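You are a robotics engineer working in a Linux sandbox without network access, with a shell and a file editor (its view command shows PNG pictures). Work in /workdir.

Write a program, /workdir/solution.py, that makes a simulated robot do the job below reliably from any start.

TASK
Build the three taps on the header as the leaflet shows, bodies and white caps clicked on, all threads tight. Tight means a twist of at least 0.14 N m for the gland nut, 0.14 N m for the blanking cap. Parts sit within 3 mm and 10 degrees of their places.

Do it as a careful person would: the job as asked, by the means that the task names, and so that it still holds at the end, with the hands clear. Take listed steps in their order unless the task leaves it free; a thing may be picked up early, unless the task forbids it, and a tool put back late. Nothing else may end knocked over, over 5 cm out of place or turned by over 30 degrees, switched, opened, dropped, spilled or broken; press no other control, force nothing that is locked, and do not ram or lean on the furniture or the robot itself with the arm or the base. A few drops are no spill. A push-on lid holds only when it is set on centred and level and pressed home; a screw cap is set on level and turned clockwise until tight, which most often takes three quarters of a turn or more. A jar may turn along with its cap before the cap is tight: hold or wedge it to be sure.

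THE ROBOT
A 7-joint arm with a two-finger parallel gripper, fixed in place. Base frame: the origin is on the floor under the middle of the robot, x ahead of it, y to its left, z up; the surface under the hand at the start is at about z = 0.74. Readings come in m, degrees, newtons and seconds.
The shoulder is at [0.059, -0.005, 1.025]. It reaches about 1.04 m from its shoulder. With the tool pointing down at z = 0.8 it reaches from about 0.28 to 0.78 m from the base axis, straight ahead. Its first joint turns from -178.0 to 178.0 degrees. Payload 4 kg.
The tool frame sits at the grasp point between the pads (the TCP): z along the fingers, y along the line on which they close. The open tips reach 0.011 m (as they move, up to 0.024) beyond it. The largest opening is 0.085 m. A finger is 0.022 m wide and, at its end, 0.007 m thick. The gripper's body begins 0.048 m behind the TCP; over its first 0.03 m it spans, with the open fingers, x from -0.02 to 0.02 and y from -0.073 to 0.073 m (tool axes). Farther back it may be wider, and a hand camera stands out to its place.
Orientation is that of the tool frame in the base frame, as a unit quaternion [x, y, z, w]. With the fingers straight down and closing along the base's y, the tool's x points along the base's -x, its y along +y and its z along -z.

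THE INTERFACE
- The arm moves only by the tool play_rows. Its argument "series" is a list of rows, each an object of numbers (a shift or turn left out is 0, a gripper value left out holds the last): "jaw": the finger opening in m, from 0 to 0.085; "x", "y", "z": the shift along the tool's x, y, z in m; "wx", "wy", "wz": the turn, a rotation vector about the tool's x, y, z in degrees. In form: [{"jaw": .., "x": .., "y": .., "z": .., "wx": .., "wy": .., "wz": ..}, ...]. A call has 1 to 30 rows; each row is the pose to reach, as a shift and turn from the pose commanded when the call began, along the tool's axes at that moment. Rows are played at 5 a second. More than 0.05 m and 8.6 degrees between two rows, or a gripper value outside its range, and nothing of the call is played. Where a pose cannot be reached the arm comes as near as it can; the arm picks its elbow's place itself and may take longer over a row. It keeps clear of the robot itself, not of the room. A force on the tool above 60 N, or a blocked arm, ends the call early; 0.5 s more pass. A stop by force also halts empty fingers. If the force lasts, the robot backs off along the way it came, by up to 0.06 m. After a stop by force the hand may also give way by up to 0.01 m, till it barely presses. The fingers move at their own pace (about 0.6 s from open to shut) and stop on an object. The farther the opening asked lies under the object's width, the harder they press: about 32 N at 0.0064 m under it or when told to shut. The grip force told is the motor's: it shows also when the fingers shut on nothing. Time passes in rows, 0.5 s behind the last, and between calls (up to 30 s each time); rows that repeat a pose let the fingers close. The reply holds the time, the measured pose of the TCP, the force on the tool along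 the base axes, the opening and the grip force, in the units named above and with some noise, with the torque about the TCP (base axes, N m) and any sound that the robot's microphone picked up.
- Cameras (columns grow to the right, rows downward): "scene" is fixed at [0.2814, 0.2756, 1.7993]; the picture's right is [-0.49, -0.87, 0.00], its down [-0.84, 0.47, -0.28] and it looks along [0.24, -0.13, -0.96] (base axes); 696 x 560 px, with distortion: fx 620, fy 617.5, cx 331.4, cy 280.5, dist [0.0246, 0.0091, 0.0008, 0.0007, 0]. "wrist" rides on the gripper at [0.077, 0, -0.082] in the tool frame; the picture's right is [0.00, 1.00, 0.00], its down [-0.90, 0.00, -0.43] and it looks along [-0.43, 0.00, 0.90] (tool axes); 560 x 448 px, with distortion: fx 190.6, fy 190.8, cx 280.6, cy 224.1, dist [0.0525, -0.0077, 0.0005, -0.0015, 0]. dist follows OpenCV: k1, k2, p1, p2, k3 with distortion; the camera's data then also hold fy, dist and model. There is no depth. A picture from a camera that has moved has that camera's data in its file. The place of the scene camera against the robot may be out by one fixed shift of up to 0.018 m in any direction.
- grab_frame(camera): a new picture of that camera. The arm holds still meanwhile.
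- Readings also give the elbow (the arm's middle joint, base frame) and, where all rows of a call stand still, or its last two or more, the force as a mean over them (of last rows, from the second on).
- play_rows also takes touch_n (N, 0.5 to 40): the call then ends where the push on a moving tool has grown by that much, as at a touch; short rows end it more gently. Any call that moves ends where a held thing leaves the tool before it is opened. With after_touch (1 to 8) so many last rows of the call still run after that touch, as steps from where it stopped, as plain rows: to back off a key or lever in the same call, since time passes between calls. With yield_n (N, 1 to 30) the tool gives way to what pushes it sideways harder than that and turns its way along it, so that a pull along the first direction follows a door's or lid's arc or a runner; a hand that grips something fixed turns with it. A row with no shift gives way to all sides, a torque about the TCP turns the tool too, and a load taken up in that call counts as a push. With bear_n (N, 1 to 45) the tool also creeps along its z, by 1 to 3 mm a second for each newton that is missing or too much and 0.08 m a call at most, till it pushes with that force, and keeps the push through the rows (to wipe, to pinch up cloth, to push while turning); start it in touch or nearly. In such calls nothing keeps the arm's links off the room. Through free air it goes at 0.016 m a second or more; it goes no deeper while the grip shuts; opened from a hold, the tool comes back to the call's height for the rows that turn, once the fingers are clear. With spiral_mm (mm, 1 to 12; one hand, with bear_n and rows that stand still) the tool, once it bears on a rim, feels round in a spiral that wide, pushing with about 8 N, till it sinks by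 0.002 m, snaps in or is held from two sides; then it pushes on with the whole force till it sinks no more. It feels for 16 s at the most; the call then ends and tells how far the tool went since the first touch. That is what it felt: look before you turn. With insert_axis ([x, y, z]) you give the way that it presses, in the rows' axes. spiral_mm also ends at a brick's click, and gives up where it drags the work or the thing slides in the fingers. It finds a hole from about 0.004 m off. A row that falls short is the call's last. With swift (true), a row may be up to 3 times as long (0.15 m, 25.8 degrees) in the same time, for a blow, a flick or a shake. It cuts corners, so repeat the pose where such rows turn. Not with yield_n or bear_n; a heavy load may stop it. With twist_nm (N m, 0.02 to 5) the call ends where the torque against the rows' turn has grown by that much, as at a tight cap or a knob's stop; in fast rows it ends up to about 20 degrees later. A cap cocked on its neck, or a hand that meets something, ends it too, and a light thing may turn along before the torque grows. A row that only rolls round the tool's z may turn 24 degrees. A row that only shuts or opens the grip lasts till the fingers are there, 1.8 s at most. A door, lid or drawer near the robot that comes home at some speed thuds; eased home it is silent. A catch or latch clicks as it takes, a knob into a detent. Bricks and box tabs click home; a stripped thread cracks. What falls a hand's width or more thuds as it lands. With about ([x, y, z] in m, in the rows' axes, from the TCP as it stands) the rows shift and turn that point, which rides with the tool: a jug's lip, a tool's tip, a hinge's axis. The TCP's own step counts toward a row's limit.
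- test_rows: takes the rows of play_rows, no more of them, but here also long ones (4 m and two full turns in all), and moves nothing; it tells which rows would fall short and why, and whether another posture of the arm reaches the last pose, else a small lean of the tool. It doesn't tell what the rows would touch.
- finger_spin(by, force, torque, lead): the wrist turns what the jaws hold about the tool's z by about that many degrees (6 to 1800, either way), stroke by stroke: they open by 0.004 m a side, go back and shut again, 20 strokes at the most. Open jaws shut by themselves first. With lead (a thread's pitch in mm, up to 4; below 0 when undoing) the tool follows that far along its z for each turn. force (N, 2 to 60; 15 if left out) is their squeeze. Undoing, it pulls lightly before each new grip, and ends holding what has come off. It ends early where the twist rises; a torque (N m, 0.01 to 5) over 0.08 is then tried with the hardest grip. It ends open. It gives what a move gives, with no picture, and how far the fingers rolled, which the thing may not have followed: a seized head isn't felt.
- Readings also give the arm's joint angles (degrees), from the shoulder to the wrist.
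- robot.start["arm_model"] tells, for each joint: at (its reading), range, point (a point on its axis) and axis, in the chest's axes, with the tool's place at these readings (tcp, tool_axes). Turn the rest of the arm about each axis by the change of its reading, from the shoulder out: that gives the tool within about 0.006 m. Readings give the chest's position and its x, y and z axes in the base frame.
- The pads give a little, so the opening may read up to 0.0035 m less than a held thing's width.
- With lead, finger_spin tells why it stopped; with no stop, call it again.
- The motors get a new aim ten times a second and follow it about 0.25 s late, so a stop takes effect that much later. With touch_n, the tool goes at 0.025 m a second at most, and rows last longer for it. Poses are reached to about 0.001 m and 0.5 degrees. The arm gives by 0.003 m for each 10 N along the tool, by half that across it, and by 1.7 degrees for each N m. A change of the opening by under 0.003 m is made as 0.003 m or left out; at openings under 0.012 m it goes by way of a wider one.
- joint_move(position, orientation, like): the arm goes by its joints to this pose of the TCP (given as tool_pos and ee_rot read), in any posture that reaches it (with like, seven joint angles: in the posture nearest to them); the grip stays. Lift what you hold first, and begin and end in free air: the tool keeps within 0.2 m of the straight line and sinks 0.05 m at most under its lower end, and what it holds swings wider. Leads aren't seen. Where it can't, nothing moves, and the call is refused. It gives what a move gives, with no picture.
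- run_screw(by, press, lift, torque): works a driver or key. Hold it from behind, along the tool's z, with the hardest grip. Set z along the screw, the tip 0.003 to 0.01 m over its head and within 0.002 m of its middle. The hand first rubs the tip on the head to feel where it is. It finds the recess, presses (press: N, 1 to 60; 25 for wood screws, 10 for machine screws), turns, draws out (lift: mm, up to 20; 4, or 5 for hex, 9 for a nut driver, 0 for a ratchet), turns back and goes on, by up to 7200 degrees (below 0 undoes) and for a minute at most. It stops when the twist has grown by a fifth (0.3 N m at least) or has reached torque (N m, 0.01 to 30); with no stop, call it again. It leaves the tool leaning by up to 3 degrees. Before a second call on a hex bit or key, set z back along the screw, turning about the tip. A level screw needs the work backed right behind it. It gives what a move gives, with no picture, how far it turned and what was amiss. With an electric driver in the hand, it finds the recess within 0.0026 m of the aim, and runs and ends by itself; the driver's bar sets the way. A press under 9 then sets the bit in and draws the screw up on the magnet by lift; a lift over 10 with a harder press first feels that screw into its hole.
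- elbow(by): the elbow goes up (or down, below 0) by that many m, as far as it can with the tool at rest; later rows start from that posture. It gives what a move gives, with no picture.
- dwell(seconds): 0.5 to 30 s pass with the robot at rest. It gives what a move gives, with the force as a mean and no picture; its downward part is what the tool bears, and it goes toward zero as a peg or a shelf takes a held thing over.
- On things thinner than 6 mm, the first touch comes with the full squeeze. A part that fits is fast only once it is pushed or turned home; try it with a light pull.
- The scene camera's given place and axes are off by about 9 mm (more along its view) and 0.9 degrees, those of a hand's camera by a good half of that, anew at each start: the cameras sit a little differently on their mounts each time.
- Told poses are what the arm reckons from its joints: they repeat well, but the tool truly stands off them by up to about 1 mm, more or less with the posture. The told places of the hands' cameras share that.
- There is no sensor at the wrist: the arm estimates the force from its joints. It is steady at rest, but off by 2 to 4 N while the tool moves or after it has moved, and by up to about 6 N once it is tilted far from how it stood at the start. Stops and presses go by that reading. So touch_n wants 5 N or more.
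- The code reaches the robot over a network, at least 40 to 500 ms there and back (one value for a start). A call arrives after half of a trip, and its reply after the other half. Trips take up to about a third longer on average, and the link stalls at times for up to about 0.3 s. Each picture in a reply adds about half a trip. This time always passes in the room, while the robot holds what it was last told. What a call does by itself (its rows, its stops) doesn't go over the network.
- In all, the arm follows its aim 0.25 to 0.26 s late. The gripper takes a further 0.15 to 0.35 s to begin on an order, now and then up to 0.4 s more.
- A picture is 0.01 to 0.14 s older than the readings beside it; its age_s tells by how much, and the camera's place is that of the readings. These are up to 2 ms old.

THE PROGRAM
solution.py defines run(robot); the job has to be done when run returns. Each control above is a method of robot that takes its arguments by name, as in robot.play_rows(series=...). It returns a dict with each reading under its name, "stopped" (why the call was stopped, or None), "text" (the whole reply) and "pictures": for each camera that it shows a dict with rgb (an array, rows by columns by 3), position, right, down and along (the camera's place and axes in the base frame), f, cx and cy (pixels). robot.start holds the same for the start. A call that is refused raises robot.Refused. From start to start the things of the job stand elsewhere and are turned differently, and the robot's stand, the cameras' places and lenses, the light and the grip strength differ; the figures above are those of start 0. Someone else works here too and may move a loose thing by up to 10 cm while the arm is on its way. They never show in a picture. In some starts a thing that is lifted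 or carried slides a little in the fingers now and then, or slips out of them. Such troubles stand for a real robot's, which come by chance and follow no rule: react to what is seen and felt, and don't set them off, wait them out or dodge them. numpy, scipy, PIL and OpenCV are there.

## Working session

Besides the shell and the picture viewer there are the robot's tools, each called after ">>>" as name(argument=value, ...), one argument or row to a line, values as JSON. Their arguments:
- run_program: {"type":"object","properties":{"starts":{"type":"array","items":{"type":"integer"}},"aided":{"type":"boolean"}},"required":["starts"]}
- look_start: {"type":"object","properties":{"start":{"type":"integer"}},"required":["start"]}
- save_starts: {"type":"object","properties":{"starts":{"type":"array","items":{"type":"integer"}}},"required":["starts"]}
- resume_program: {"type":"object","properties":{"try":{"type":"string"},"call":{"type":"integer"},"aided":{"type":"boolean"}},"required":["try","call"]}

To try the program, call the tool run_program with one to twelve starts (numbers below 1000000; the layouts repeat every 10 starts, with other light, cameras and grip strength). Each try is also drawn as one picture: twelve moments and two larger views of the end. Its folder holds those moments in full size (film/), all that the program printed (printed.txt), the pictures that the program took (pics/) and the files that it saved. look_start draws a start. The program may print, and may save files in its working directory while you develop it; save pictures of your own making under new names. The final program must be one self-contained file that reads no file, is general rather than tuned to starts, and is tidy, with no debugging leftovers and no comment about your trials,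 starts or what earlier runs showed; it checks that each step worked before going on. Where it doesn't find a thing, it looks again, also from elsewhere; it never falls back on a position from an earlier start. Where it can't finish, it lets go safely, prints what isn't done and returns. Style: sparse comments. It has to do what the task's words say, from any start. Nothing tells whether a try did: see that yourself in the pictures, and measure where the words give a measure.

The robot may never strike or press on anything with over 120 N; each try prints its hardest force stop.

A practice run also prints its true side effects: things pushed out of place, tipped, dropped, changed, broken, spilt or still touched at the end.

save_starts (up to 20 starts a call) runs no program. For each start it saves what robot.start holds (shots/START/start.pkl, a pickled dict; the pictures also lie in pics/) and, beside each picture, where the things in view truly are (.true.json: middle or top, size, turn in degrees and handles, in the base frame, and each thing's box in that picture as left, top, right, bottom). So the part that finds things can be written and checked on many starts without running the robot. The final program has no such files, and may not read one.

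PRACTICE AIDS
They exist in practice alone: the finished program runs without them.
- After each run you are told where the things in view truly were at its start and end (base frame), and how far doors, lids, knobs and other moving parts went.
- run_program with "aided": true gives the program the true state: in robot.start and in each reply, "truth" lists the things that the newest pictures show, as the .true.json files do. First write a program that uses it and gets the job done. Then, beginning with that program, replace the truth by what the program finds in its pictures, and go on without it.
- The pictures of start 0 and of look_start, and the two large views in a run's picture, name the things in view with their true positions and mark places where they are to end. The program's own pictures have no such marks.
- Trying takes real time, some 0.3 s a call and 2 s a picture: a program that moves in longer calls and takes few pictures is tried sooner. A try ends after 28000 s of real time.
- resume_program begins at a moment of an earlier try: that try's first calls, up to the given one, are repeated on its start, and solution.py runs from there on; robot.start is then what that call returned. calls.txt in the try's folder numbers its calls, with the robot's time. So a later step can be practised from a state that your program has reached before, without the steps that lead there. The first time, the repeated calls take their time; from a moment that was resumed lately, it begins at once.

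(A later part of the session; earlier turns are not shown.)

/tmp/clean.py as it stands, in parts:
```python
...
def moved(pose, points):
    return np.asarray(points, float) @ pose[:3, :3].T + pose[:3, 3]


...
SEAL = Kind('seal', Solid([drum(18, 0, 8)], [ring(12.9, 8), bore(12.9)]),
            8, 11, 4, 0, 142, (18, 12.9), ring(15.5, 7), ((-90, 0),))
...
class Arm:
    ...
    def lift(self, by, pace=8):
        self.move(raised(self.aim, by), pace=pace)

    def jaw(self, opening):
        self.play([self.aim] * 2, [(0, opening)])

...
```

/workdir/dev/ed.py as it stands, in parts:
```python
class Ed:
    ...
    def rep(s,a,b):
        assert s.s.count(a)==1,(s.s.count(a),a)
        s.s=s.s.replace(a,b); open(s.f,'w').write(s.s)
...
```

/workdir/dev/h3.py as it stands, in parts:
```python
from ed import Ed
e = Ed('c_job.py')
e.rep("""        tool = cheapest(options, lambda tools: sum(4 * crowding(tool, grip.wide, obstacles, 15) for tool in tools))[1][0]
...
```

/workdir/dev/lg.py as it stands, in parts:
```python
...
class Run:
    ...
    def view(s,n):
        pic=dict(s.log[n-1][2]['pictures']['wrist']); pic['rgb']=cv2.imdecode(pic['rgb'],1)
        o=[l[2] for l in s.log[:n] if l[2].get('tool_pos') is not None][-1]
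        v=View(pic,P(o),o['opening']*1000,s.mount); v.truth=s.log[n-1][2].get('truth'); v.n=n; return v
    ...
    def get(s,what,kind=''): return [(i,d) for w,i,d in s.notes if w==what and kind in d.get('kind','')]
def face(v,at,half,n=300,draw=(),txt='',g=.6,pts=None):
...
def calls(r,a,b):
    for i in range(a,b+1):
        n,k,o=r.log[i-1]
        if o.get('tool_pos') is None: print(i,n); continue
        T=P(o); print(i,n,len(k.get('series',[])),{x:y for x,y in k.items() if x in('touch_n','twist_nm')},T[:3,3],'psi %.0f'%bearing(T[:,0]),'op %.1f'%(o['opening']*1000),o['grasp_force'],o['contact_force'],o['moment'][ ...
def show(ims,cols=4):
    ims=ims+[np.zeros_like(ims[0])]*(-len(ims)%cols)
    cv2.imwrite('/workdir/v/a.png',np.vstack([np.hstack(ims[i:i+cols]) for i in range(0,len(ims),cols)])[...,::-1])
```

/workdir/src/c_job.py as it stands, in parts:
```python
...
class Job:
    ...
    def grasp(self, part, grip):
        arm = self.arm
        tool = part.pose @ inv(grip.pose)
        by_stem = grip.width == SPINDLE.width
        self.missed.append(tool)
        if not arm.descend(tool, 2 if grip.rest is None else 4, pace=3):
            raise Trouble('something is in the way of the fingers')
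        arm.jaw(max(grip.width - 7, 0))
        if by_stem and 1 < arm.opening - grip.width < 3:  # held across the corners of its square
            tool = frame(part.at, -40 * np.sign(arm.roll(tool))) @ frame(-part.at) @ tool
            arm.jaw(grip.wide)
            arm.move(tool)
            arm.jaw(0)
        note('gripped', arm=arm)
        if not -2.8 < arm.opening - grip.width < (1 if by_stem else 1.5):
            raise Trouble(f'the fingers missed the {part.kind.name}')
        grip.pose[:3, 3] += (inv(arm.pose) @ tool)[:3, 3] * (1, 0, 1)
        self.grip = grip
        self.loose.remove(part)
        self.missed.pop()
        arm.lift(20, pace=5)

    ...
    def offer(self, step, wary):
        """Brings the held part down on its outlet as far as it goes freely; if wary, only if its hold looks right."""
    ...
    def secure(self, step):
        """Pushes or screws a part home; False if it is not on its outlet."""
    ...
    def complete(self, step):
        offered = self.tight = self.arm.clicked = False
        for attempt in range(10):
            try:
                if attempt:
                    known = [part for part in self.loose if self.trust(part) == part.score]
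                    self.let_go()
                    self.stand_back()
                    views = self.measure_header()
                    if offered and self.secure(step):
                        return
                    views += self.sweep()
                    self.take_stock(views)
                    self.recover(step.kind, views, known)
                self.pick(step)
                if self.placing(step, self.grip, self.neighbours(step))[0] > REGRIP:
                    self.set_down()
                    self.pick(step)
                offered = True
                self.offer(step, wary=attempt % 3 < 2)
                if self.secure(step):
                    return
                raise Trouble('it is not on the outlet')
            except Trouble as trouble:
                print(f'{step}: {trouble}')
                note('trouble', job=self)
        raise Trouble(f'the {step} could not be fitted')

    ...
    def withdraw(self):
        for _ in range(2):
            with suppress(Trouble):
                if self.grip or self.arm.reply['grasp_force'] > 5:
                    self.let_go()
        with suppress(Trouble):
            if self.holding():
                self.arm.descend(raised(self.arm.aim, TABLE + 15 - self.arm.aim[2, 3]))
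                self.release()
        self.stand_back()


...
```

```bash
cd /workdir/dev; ./st 036 78 'white cap on the COLD' 60 190 | grep -v '^  stock'; ./st 036 75 'body on the HOT' 30 190 | grep -v '^  stock'
```

```text
  step =========== white cap on the COLD outlet t=1104 #537
  sight #539 0.29[791.1  46.9 739.7] 0.29[791.1  46.9 739.7] 0.36[793.6  45.8 739.7] 0.12[753.3  84.2 743.7]
  plan cost 1.4 psi -40 lean 10 w 17 crowd 0.0
  pick #545 0.65 [791.2  46.9 739.7   0.   -0.   -0. ] TRUE[791.  47. 747.] y25.0 t0
  gripped t=1121 #548 p=[789.6  48.3 767.9] psi=-40 F=[-0.6 -0.3  0.5] Mz=0.07 op=16.8 gf=31.8 
  hold score=-0.07
white cap on the COLD outlet: it has slid in the fingers
  trouble t=1127 #551 p=[590.1 155.5 914.7] psi=-85 F=[ 0.  -0.7 -0.3] Mz=0.14 op=13.6 gf=10.5 False
  set down t=1138 #556 p=[417.9 177.  764.7] psi=-10 F=[-1.1 -0.5  0.6] Mz=0.07 op=13.6 gf=9.9  room=80.00
  header #564 [590.3 152.7 809.7   0.    0.  -90. ] d [-0.3  0.1  0.2] 0.60
  inspect #566 0.09 gap 10.6 turn -0.0 tilt 0 
  suspects #578 1 0.59 [406.2 192.2 750.7] t0 | 0.30 [529.2 133.8 754.8] t3
  examined #588  0.54 [405.2 191.7 747.2] t180 TRUE[405. 192. 747.] y-128.0 t180
  plan cost 2.9 psi -61 lean -30 w 17.0 crowd 0.0
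  gripped t=1216 #593 p=[411.1 181.5 767.6] psi=-61 F=[-0.6 -1.8  1.2] Mz=0.08 op=15.6 gf=20.7 
  set down t=1230 #597 p=[420.   80.9 766.3] psi=90 F=[-0.5 -1.4  2.3] Mz=0.08 op=15.6 gf=21.3  room=80.00
  examined #610   TRUE[419.  93. 748.] y0.0 t90
  examined #620   
  sight #622 0.46[728.1  41.9 739.7] 0.46[728.1  41.9 739.7] 0.42[731.1  41.3 743.7] 0.02[766.9  10.2 739.7]
  plan cost 0.0 psi 80 lean 0 w 17 crowd 0.0
  pick #628 0.40 [728.3  41.8 739.7   0.   -0.   -0. ] TRUE[728.  41. 747.] y-48.0 t0
  gripped t=1287 #631 p=[728.3  42.3 767.7] psi=80 F=[-0.7 -0.3 -0.1] Mz=0.17 op=16.8 gf=31.2 
  hold score=0.23
  stands #635 psi -85 dH [-0.4 -0.1] 0.54 mid [590.2 152.7 893.9] TRUE[590. 152. 895.] y147.0 t0
  touch t=1301 #637 p=[590.8 153.1 892.3] psi=-85 F=[-1.2 -0.7  2.1] Mz=0.18 op=16.8 gf=32.2  short=-0.40 off [0.5 0.9]
  inspect #641 0.67 gap 2.0 turn -0.0 tilt 0 TRUE[590. 153. 872.] y147.0 t0
    # 643 ['heard: snap']
  click t=1312 #643 p=[591.5 152.9 901.5] psi=-90 F=[-0.6 -0.7  3.4] Mz=0.16 op=0.0 gf=23.5 True short=0.78
  inspect #646 0.62 gap -0.0 turn 0.0 tilt 0 TRUE[590. 152. 871.] y147.0 t0
  step =========== white cap on the RINSE outlet t=1314 #646
white cap on the RINSE outlet: no white cap is to be seen
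  trouble t=1314 #646 p=[589.9 152.3 910.4] psi=-90 F=[-0.1 -2.  -0.1] Mz=-0.01 op=44.8 gf=0.1 False
  header #654 [590.3 152.6 809.7   0.    0.  -90. ] d [ 0.1 -0.   0. ] 0.57
  suspects #666 1 0.41 [422.3  92.7 750.7] t0 | 0.32 [529.2 134.1 755.2] t4
  examined #676  0.40 [418.2  92.2 748. ] t5 TRUE[419.  93. 748.] y0.0 t90
  sight #678 0.37[418.7  93.9 743.7] 0.38[418.7  93.9 743.7] 0.37[418.8  93.8 743.7] 0.18[415.5 111.5 739.7]
  plan cost 0.0 psi -40 lean 0 w 17 crowd 0.0
  pick #684 0.33 [418.9  94.3 739.7  -0.   -0.   -0. ] TRUE[419.  93. 748.] y0.0 t90
  gripped t=1384 #687 p=[419.6  94.4 766.8] psi=-40 F=[-0.7 -1.   0.3] Mz=0.23 op=19.6 gf=26.7 
white cap on the RINSE outlet: the fingers missed the white cap
  trouble t=1384 #687 p=[419.6  94.4 766.8] psi=-40 F=[-0.7 -1.   0.3] Mz=0.23 op=19.6 gf=26.7 False
  header #695 [590.1 152.6 809.7   0.    0.  -90. ] d [ 0.  -0.2 -0.1] 0.61
  suspects #707 1 0.42 [415.8  96.1 750.7] t0 | 0.30 [528.9 133.9 754.1] t4
  examined #717   
  examined #727  0.40 [415.1  95.3 748.1] t91 TRUE[415.  95. 748.] y-2.0 t90
  plan cost 2.9 psi 88 lean -26 w 17.0 crowd 0.0
  gripped t=1476 #732 p=[415.9 107.8 766.8] psi=88 F=[-0.9 -0.1  1.1] Mz=0.22 op=16.8 gf=19.6 
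  set down t=1491 #736 p=[399.8  14.2 765.5] psi=-90 F=[-0.9 -1.2  0.1] Mz=0.37 op=16.8 gf=19.3  room=80.00
  examined #749  0.69 [399.5   2.5 746.6] t2 TRUE[399.   2. 747.] y103.0 t0
  sight #751 0.77[399.6   2.5 739.7] 0.76[399.6   2.5 739.7] 0.76[399.6   2.5 739.7] 0.07[426.4  10.6 739.7]
  plan cost 0.0 psi -0 lean -0 w 17 crowd 0.0
  pick #757 0.47 [399.6   2.5 739.7   0.    0.   -0.3] TRUE[399.   2. 747.] y103.0 t0
  gripped t=1527 #760 p=[400.2   2.9 766.7] psi=-0 F=[ 0.1 -0.2  0.9] Mz=0.22 op=16.4 gf=31.5 
  stands #763 psi -90 dH [0.  0.2] 0.52 mid [589.8  75.8 894.5] TRUE[590.  76. 895.] y13.0 t0
  touch t=1538 #765 p=[590.8  76.  891.6] psi=-90 F=[-0.4 -0.3  1.2] Mz=0.24 op=16.4 gf=31.6  short=-0.07 off [0.8 0.1]
  inspect #769 0.65 gap 1.8 turn 0.0 tilt 0 TRUE[590.  76. 872.] y13.0 t0
    # 771 ['heard: snap']
  step =========== body on the HOT outlet t=203 #92
  sight #94 0.83[716.  150.2 743.5] 0.83[716.  150.2 743.5] 0.83[716.  150.2 743.5] 0.09[678.8 157.  739.5]
  plan cost 0.3 psi 16 lean 0 w 27 crowd 0.0
  pick #98 0.63 [715.9 150.1 743.5  -0.   -0.  -74.1] TRUE[722. 130. 769.] y16.0 t0
  gripped t=222 #101 p=[715.1 149.9 807. ] psi=16 F=[0.9 0.2 0.8] Mz=0.12 op=26.9 gf=41.6 
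  hold score=0.55
  stands #104 psi -90 dH [-0.2  0.4] 0.69 mid [588.7 -24.8 850.9] TRUE[568. -24. 852.] y-90.0 t0
  touch t=236 #106 p=[588.9 -23.9 858.4] psi=-90 F=[-1.2 -1.1  2.3] Mz=0.06 op=26.9 gf=41.6  short=-0.10 off [ 0.5 -0.6]
  inspect #110 0.66 gap 1.6 turn -1.0 tilt 0 TRUE[567. -24. 820.] y-90.0 t0
    # 112 ['heard: snap']
  click t=249 #112 p=[588.3 -24.4 868. ] psi=-90 F=[0.  0.5 1.1] Mz=0.11 op=0.0 gf=31.5 True short=0.47
  inspect #115 0.61 gap 1.0 turn -2.4 tilt 0 TRUE[567. -24. 819.] y-90.0 t0
  step =========== body on the COLD outlet t=252 #115
  sight #117 0.01[612.7 145.5 743.5] 0.01[612.7 145.7 743.5] 0.32[631.4 162.6 743.5] 0.08[649.2 162.1 739.5]
body on the COLD outlet: the body is no longer there
  trouble t=256 #117 p=[598.5 217.6 835. ] psi=-75 F=[0.5 0.1 0.3] Mz=0.14 op=45.5 gf=0.0 False
  header #125 [588.  -99.3 809.5   0.   -0.  -89.7] d [-0.8 -0.4  0.3] 0.66
  suspects #161 1 0.58 [665.6 146.5 762.6] t96 | 0.39 [817.1 687.9 763.3] t122
  examined #171  0.58 [665.5 146.2 762.4] t96 TRUE[646. 152. 758.] y3.0 t95
  plan cost 3.0 psi 76 lean 46 w 34.99966682522571 crowd 0.0
  gripped t=440 #176 p=[666.2 150.1 780.2] psi=75 F=[-0.1 -0.7  2.7] Mz=-0.02 op=34.3 gf=41.7 
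  set down t=455 #180 p=[419.6 -18.8 766.7] psi=-90 F=[-1.1 -0.9  2.7] Mz=-0.14 op=34.3 gf=42.1  room=80.00
  examined #193  0.70 [423.8  -6.2 764.7] t0 TRUE[442.   4. 765.] y121.0 t0
  sight #195 0.65[423.8  -6.1 739.5] 0.65[423.8  -6.1 739.5] 0.65[423.8  -6.1 739.5] 0.29[395.3 -25.7 739.5]
  plan cost 0.5 psi 91 lean 0 w 27 crowd 0.0
  pick #199 0.63 [423.8  -6.3 739.5  -0.   -0.   31.1] TRUE[442.   4. 765.] y121.0 t0
  gripped t=504 #202 p=[423.8  -6.2 802.6] psi=91 F=[ 1.1 -1.3  1.1] Mz=0.17 op=26.9 gf=40.9 
  hold score=0.53
```

```bash
cd /workdir/dev; cat > q1.py <<'EOF'
from lg import *
r=Run(36,75)
prev=None
for n in r.pics:
    if n>120: break
    t=r.log[n-1][2].get('truth') or []
    s=[(np.array(x['centre'])*1000).tolist()+[x['yaw'],x['tilt']] for x in t if 'body' in x['name']]
    if s: print(n,r.view(n).tool[:3,3],s)
r=Run(36,89)
calls(r,58,72)
ims=[]
for n in (64,70,76,80):
    v=r.view(n); ims.append(face(v,moved(v.tool,(0,0,20)),55,400))
show(ims,4)
EOF
python q1.py | cut -c1-220
```

```text
4 [594.4 430.1 964.6] [[722.0, 130.0, 769.0, 16.0, 0], [596.0, 158.0, 769.0, -127.0, 0]]
6 [595.3 258.2 965.9] [[722.0, 130.0, 769.0, 16.0, 0], [596.0, 158.0, 769.0, -127.0, 0]]
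8 [595.2  86.1 965.5] [[722.0, 130.0, 769.0, 16.0, 0], [596.0, 158.0, 769.0, -127.0, 0]]
10 [595.4 -86.3 965.4] [[722.0, 130.0, 769.0, 16.0, 0], [596.0, 158.0, 769.0, -127.0, 0]]
12 [ 594.9 -258.3  965.5] [[722.0, 130.0, 769.0, 16.0, 0], [596.0, 158.0, 769.0, -127.0, 0]]
14 [ 594.5 -430.1  965.6] [[722.0, 130.0, 769.0, 16.0, 0], [596.0, 158.0, 769.0, -127.0, 0]]
16 [ 498.8 -115.5  864.9] [[722.0, 130.0, 769.0, 16.0, 0], [596.0, 158.0, 769.0, -127.0, 0]]
18 [ 514.9 -121.3  864.9] [[722.0, 130.0, 769.0, 16.0, 0], [596.0, 158.0, 769.0, -127.0, 0]]
20 [ 572.1 -189.2  865.3] [[722.0, 130.0, 769.0, 16.0, 0], [596.0, 158.0, 769.0, -127.0, 0]]
22 [ 582.9 -185.3  865.6] [[722.0, 130.0, 769.0, 16.0, 0], [596.0, 158.0, 769.0, -127.0, 0]]
24 [ 514.9 -157.8  865.1] [[722.0, 130.0, 769.0, 16.0, 0], [596.0, 158.0, 769.0, -127.0, 0]]
26 [536.5 -86.3 864.6] [[722.0, 130.0, 769.0, 16.0, 0], [596.0, 158.0, 769.0, -127.0, 0]]
28 [598.1 -90.  864.4] [[722.0, 130.0, 769.0, 16.0, 0], [596.0, 158.0, 769.0, -127.0, 0]]
30 [605.9 -99.  865.9] [[722.0, 130.0, 769.0, 16.0, 0], [596.0, 158.0, 769.0, -127.0, 0]]
32 [576.  -87.6 865.3] [[722.0, 130.0, 769.0, 16.0, 0], [596.0, 158.0, 769.0, -127.0, 0]]
34 [581.6 -68.  864.8] [[722.0, 130.0, 769.0, 16.0, 0], [596.0, 158.0, 769.0, -127.0, 0]]
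36 [505.7 164.2 834.4] [[722.0, 130.0, 769.0, 16.0, 0], [596.0, 158.0, 769.0, -127.0, 0]]
40 [508.2  85.  784.1] [[722.0, 130.0, 769.0, 16.0, 0], [596.0, 158.0, 769.0, -127.0, 0]]
46 [576.1 -23.8 854. ] [[722.0, 130.0, 769.0, 16.0, 0], [596.0, 158.0, 769.0, -127.0, 0]]
52 [588.  -23.8 843.1] [[722.0, 130.0, 769.0, 16.0, 0], [596.0, 158.0, 769.0, -127.0, 0]]
54 [471.7 307.2 835.4] [[722.0, 130.0, 769.0, 16.0, 0], [646.0, 152.0, 758.0, 4.0, 95]]
58 [511.2 243.6 784.7] [[722.0, 130.0, 769.0, 16.0, 0], [646.0, 152.0, 758.0, 4.0, 95]]
64 [575.6 -98.3 852.9] [[722.0, 130.0, 769.0, 16.0, 0], [646.0, 152.0, 758.0, 4.0, 95]]
70 [ 587.9 -100.2  842.5] [[722.0, 130.0, 769.0, 16.0, 0], [646.0, 152.0, 758.0, 4.0, 95]]
72 [469.6 227.1 834.9] [[722.0, 130.0, 769.0, 16.0, 0], [646.0, 152.0, 758.0, 4.0, 95]]
76 [510.4 162.8 783.8] [[722.0, 130.0, 769.0, 16.0, 0], [646.0, 152.0, 758.0, 4.0, 95]]
82 [ 574.7 -174.5  853.4] [[722.0, 130.0, 769.0, 16.0, 0], [646.0, 152.0, 758.0, 4.0, 95]]
88 [ 588.1 -175.7  842.9] [[722.0, 130.0, 769.0, 16.0, 0], [646.0, 152.0, 758.0, 4.0, 95]]
90 [547.5  12.3 929.8] [[722.0, 130.0, 769.0, 16.0, 0], [646.0, 152.0, 758.0, 4.0, 95]]
92 [ 567.9 -136.1  929.3] [[722.0, 130.0, 769.0, 16.0, 0], [646.0, 152.0, 758.0, 4.0, 95]]
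94 [681.7 217.6 834.4] [[722.0, 130.0, 769.0, 16.0, 0], [646.0, 152.0, 758.0, 4.0, 95]]
98 [715.5 150.4 825.2] [[722.0, 130.0, 769.0, 16.0, 0], [646.0, 152.0, 758.0, 4.0, 95]]
104 [588.8 -23.9 889.4] [[568.0, -24.0, 852.0, -90.0, 0], [646.0, 152.0, 758.0, 3.0, 95]]
110 [588.5  10.4 885.1] [[567.0, -24.0, 820.0, -90.0, 0], [646.0, 152.0, 758.0, 3.0, 95]]
115 [588.8  11.2 885.2] [[567.0, -24.0, 819.0, -90.0, 0], [646.0, 152.0, 758.0, 3.0, 95]]
117 [598.5 217.6 835. ] [[567.0, -24.0, 819.0, -90.0, 0], [646.0, 152.0, 758.0, 3.0, 95]]
58 grab_frame
59 play_rows 3 {} [505.5 173.5 779.8] psi -60 op 17.6 0.0 [1.8, 0.4, 1.6] 0.02 
60 play_rows 3 {'touch_n': 6} [506.2 174.  771.1] psi -60 op 17.6 0.0 [-0.5, 1.6, 0.2] 0.02 
61 play_rows 2 {} [506.4 173.8 772.1] psi -60 op 10.4 30.6 [0.8, 1.0, 2.0] -0.02 
62 play_rows 7 {} [506.9 173.9 791.6] psi -60 op 10.4 29.9 [0.5, 1.2, -0.2] -0.23 
63 play_rows 13 {} [578.2   2.5 854.3] psi -90 op 10.4 30.3 [2.2, 1.5, 0.2] 0.08 
64 grab_frame
65 play_rows 3 {} [578.2   2.5 849.9] psi -90 op 10.4 29.5 [-0.3, -0.8, 0.6] 0.08 
66 play_rows 9 {'touch_n': 6} [577.4   2.3 834.3] psi -90 op 10.4 29.9 [-0.1, 2.1, 0.2] 0.11 stopped in row 9: the force on the tool 
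67 play_rows 2 {} [577.4   2.6 833.9] psi -90 op 17.6 0.1 [-1.5, 0.9, 0.3] -0.03 
68 play_rows 7 {} [577.5   3.4 865.9] psi -90 op 17.6 0.1 [1.2, 1.5, -0.9] -0.06 
69 play_rows 4 {} [590.6   2.3 843.6] psi -90 op 44.8 0.0 [0.4, 2.2, 0.6] -0.13 
70 grab_frame
71 play_rows 2 {} [590.6   2.3 843.8] psi -90 op 54.8 0.1 [0.4, 2.2, 0.7] -0.14 
72 play_rows 7 {} [590.9   2.1 875.9] psi -90 op 54.8 0.1 [1.9, 2.6, 0.5] -0.01 
```

View /workdir/v/a.png

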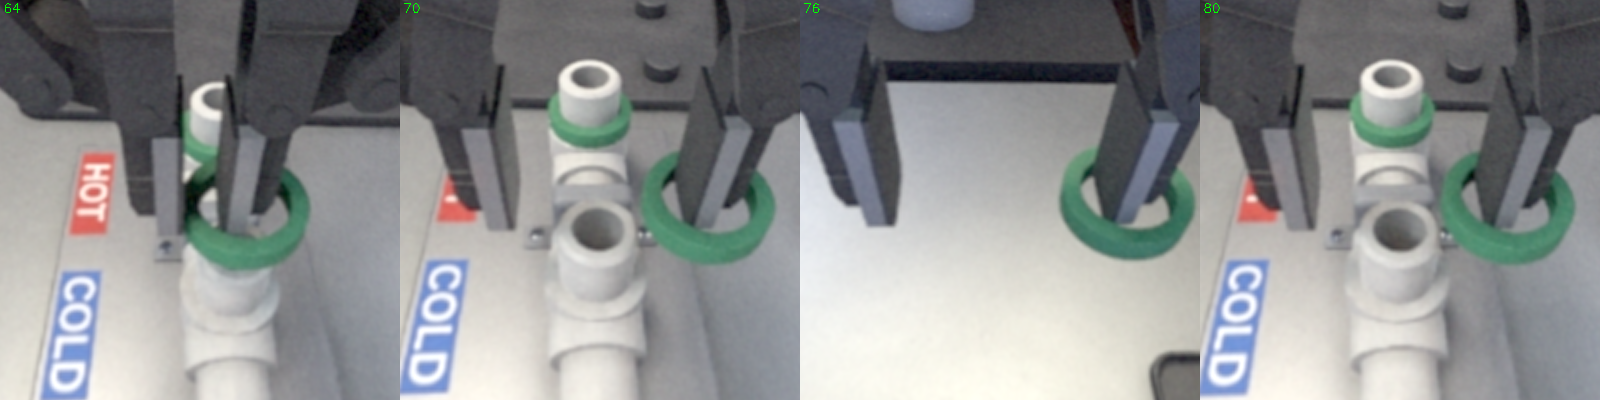

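```bash
cd /workdir/dev && cat > h4.py <<'EOF'
from ed import Ed
e = Ed('c_job.py')
e.rep("""        if not -2.8 < arm.opening - grip.width < (1 if by_stem else 1.5):
""", """        squashed = part.kind is SEAL and grip.width > 30 and arm.reply['grasp_force'] > 0.7  # gripped across
        if not (squashed or -2.8 < arm.opening - grip.width < (1 if by_stem else 1.5)):
""")
e.rep("self.arm.reply['grasp_force'] > 5", "self.arm.reply['grasp_force'] > 0.7")
e.rep("""                offered = True
                self.offer(step, wary=attempt % 3 < 2)
                if self.secure(step):
                    return
""", """                offered, grip = True, self.grip
                self.offer(step, wary=attempt % 3 < 2)
                if self.secure(step):
                    return
                if step.kind is SEAL:  # it may have stayed wedged on the finger inside it
                    self.arm.lift(20)
                    self.arm.jaw(0)
                    self.grip = grip
""")
EOF
python h4.py; cd ..; src/final /tmp/clean.py; src/build; cd dev; ./st 036 76 'body on the COLD' 45 170 | grep -v '^  stock'; cat mkres.py | head -40; cat x6.py | head -80
```

```text
unused run
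1521 lines
  step =========== body on the COLD outlet t=208 #115
  sight #117 0.81[611.8 369.6 743.9] 0.81[611.8 369.6 743.9] 0.81[611.8 369.6 743.9] 0.18[592.9 348.4 743.9]
  plan cost 0.2 psi 35 lean 0 w 27 crowd 0.0
  pick #121 0.63 [611.7 369.7 743.9  -0.    0.  -15. ] TRUE[632. 365. 769.] y75.0 t0
  gripped t=222 #124 p=[611.7 370.5 807. ] psi=35 F=[ 1.1 -1.7  1.1] Mz=0.12 op=26.9 gf=39.7 
    # 126 STOP stopped in row 5: the held thing left the tool; the commanded pose is now the measured one
body on the COLD outlet: stopped in row 5: the held thing left the tool; the commanded pose is now the measured one
  trouble t=225 #126 p=[612.2 367.9 927.2] psi=35 F=[ 0.3 -1.2 -0.5] Mz=0.06 op=19.7 gf=0.1 False
  header #134 [628.1  20.5 809.9   0.   -0.   -4.8] d [-0.  -0.3  0.1] 0.67
  inspect #136 0.22 gap -1.0 turn -97.5 tilt 0 
  suspects #172 1 0.58 [613.9 396.2 762.4] t93
  examined #182  0.63 [613.9 396.7 761.6] t91 TRUE[633. 403. 757.] y-163.0 t90
  plan cost 7.1 psi 17 lean 0 w 50 crowd 0.4
  gripped t=382 #187 p=[613.5 397.  774.9] psi=17 F=[-0.4 -2.5  1. ] Mz=0.11 op=50.4 gf=39.7 
  set down t=391 #191 p=[539.9 299.9 775.5] psi=30 F=[-1.6 -0.6  1. ] Mz=0.3 op=50.4 gf=39.9  room=74.24
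  examined #204  0.62 [540.2 299.4 761.8] t91 TRUE[558. 310. 757.] y-149.0 t90
  plan cost 2.8 psi 120 lean -26 w 34.99966682522571 crowd 0.0
  gripped t=443 #209 p=[544.9 292.4 779.1] psi=120 F=[-0.2 -1.2  1.1] Mz=0.19 op=34.3 gf=40.2 
  set down t=453 #212 p=[400.7  76.2 764.4] psi=90 F=[ 1.5 -3.2 -1.1] Mz=0.1 op=34.3 gf=39.3  room=80.00
  examined #225  0.69 [405.   84.1 764.7] t0 TRUE[425.  90. 765.] y106.0 t0
  sight #227 0.66[404.8  84.  739.9] 0.66[404.9  84.  739.9] 0.66[404.9  84.  739.9] 0.33[367.   60.7 743.9]
  plan cost 0.3 psi 57 lean -0 w 27 crowd 0.0
  pick #231 0.02 [404.8  83.9 739.9  -0.    0.   16.8] 
body on the COLD outlet: the body is no longer there
  trouble t=492 #231 p=[404.5  84.6 821.4] psi=57 F=[ 0.3 -1.6 -0.2] Mz=0.18 op=37.7 gf=0.1 False
  header #239 [628.2  20.7 809.9   0.   -0.   -4.8] d [ 0.1  0.1 -0. ] 0.68
  inspect #241 0.22 gap -1.0 turn -17.8 tilt 0 
  suspects #253 1 0.70 [382.7 172.  764.9] t0
  examined #264  0.71 [382.4 171.5 764.8] t0 TRUE[399. 185. 765.] y129.0 t0
  sight #266 0.70[382.4 171.5 739.9] 0.70[382.5 171.5 739.9] 0.70[382.5 171.5 739.9] 0.08[415.6 154.6 743.9]
  plan cost 0.1 psi 129 lean 0 w 27 crowd 0.0
  pick #270 0.42 [382.5 171.4 739.9  -0.   -0.   38.9] TRUE[399. 185. 765.] y129.0 t0
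  gripped t=590 #273 p=[382.5 170.4 802.4] psi=129 F=[-0.2 -1.   0.4] Mz=0.01 op=26.9 gf=39.8 
  stands #276 psi -4 dH [-0.2  0. ] 0.58 mid [627.9  21.  850.4] TRUE[626.   0. 851.] y-5.0 t0
  touch t=603 #278 p=[627.3  20.5 858. ] psi=-5 F=[-0.7 -1.9  2. ] Mz=0.09 op=26.9 gf=40.1  short=0.10 off [-0.1 -0.2]
  inspect #282 0.55 gap 1.7 turn -0.4 tilt 0 TRUE[626.   0. 820.] y-5.0 t0
    # 284 ['heard: snap']
  click t=614 #284 p=[628.   20.5 868.1] psi=-4 F=[-0.7 -1.7  1.8] Mz=0.13 op=0.0 gf=29.7 True short=0.20
  inspect #287 0.60 gap 0.2 turn -0.9 tilt 0 TRUE[626.   0. 819.] y-5.0 t0
  step =========== body on the RINSE outlet t=616 #287
  sight #289 0.81[598.8 204.4 743.9] 0.81[598.8 204.4 743.9] 0.81[598.8 204.4 743.9] 0.03[621.4 187.  743.9]
  plan cost 0.4 psi 114 lean 0 w 27 crowd 0.0
from lg import *
import re
out='CASES = {}\n'
for a in sys.argv[1:]:
    run,st,call=map(int,a.split(':')); r=Run(run,st)
    txt=open(r.dir+'/printed.txt').read()
    steps=[int(m) for m in re.findall(r'step =+ .* #(\d+)',txt)]; k=sum(s<call for s in steps)-1
    stock=re.findall(r'(\w\w\w)\d\.\d\d\((-?\d+),(-?\d+)\)',re.search(r'stock .*',txt)[0])
    clock=[l[2]['clock'] for l in r.log[:call] if l[2].get('clock')][-1]
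    out+=f'CASES[{clock}] = np.array({r.header.tolist()}), np.array({r.mount.tolist()}), {k}, {stock}\n'; print(a,clock,STEPS[k])
open('dres.py','w').write(out)
def _run(robot):
    job = Job(robot); arm = job.arm
    job.header, arm.mount, k, stock = CASES[min(CASES, key=lambda c: abs(c + 1 - arm.reply['clock']))]
    NOTES.append(('calibrated', 0, dict(mount=arm.mount, header=job.header)))
    K = {q.name[:3]: q for q in [SEAL, BODY, SPINDLE, NUT, CAP, BLANK] + HANDLES}
    for step in STEPS[:k]:
        job.done.append(step); job.built = job.built.joined(step.kind.solid, step.place)
    job.loose = [Part(K[n], frame((float(x), float(y), 744)), 0.7) for n, x, y in stock if job.wanted()[K[n]]]
    step = STEPS[k]; job.building = job.built.joined(step.kind.solid, step.place)
    def first(step):
        del job.pick
        raise Trouble('resumed')
    job.pick = first
    note('step', step=step, arm=arm)
    job.complete(step); print('COMPLETED', arm.reply['clock'])
    job.withdraw()
```

```bash
cd /workdir; for k in seal body spindle 'gland nut' handle 'white cap' blanking; do echo "$k: $(cat runs/0[23]*_*/printed.txt | awk -v k="$k" '/^  step/{on=index($0,k)} on&&/^  inspect/{print $3 (index($0,"TRUE")?"":"*")}' | sort -n | head -40 | tr '\n' ' ')"; done
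```

```text
seal: 0.00* 0.00* 0.03 0.03 0.27 0.29 0.31 0.31 0.33 0.34 0.35 0.35 0.35 0.35 0.36 0.36 0.36 0.36 0.36 0.36 0.37 0.37 0.37 0.38 0.38 0.38 0.38 0.38 0.39 0.39 0.39 0.39 0.39 0.40 0.40 0.40 0.40 0.40 0.41 0.41 
body: 0.14* 0.15* 0.16* 0.17* 0.20* 0.22* 0.22* 0.25* 0.33 0.51 0.52 0.54* 0.55 0.55* 0.55* 0.56* 0.56* 0.56* 0.57 0.57 0.57* 0.57* 0.57* 0.58 0.58 0.58 0.58* 0.58* 0.59 0.59 0.59 0.59 0.59 0.59* 0.59* 0.59* 0.59* 0.60 0.60 0.60 
spindle: 0.00* 0.00* 0.18 0.19 0.20 0.20 0.20 0.21 0.22 0.23 0.23 0.23 0.23 0.23 0.23 0.23 0.23 0.24 0.24 0.24 0.24 0.25 0.25 0.25 0.25 0.25 0.25 0.25 0.26 0.26 0.26 0.26 0.27 0.27 0.27 0.27 0.27 0.27 0.27 0.27 
gland nut: 0.02* 0.04* 0.05* 0.06* 0.06* 0.06* 0.07* 0.07* 0.07* 0.48 0.48 0.49 0.49 0.50 0.50 0.51 0.51 0.51* 0.51* 0.52 0.52 0.52 0.52 0.52 0.52 0.52 0.52 0.52 0.52 0.53 0.53 0.53 0.53 0.53 0.53 0.53 0.53* 0.53* 0.54 0.54 
handle: 0.37 0.42 0.48 0.49 0.49 0.50 0.50 0.51 0.52 0.52 0.52 0.52 0.52 0.52 0.52 0.53 0.53 0.53 0.53 0.54 0.54 0.54 0.54 0.54 0.55 0.55 0.55 0.55 0.55 0.55 0.55 0.56 0.56 0.56 0.56 0.56 0.56 0.56 0.56 0.57 
white cap: 0.05* 0.09* 0.24 0.29 0.29* 0.30 0.31 0.33 0.34 0.34 0.34* 0.35 0.36 0.36 0.36 0.36 0.37* 0.38 0.38 0.38 0.38* 0.38* 0.39 0.39 0.39* 0.40 0.40 0.40 0.40* 0.41 0.41* 0.41* 0.42 0.42* 0.43 0.43 0.44 0.44* 0.45 0.45 
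blanking: 0.25 0.27 0.28 0.28 0.29 0.29 0.29 0.30 0.30 0.30 0.30 0.30 0.30 0.30 0.30 0.31 0.31 0.31 0.31 0.31 0.31 0.31 0.31 0.31 0.32 0.32 0.32 0.32 0.32 0.32 0.32 0.33 0.33 0.33 0.33 0.33 0.33 0.33 0.33 0.33 
```

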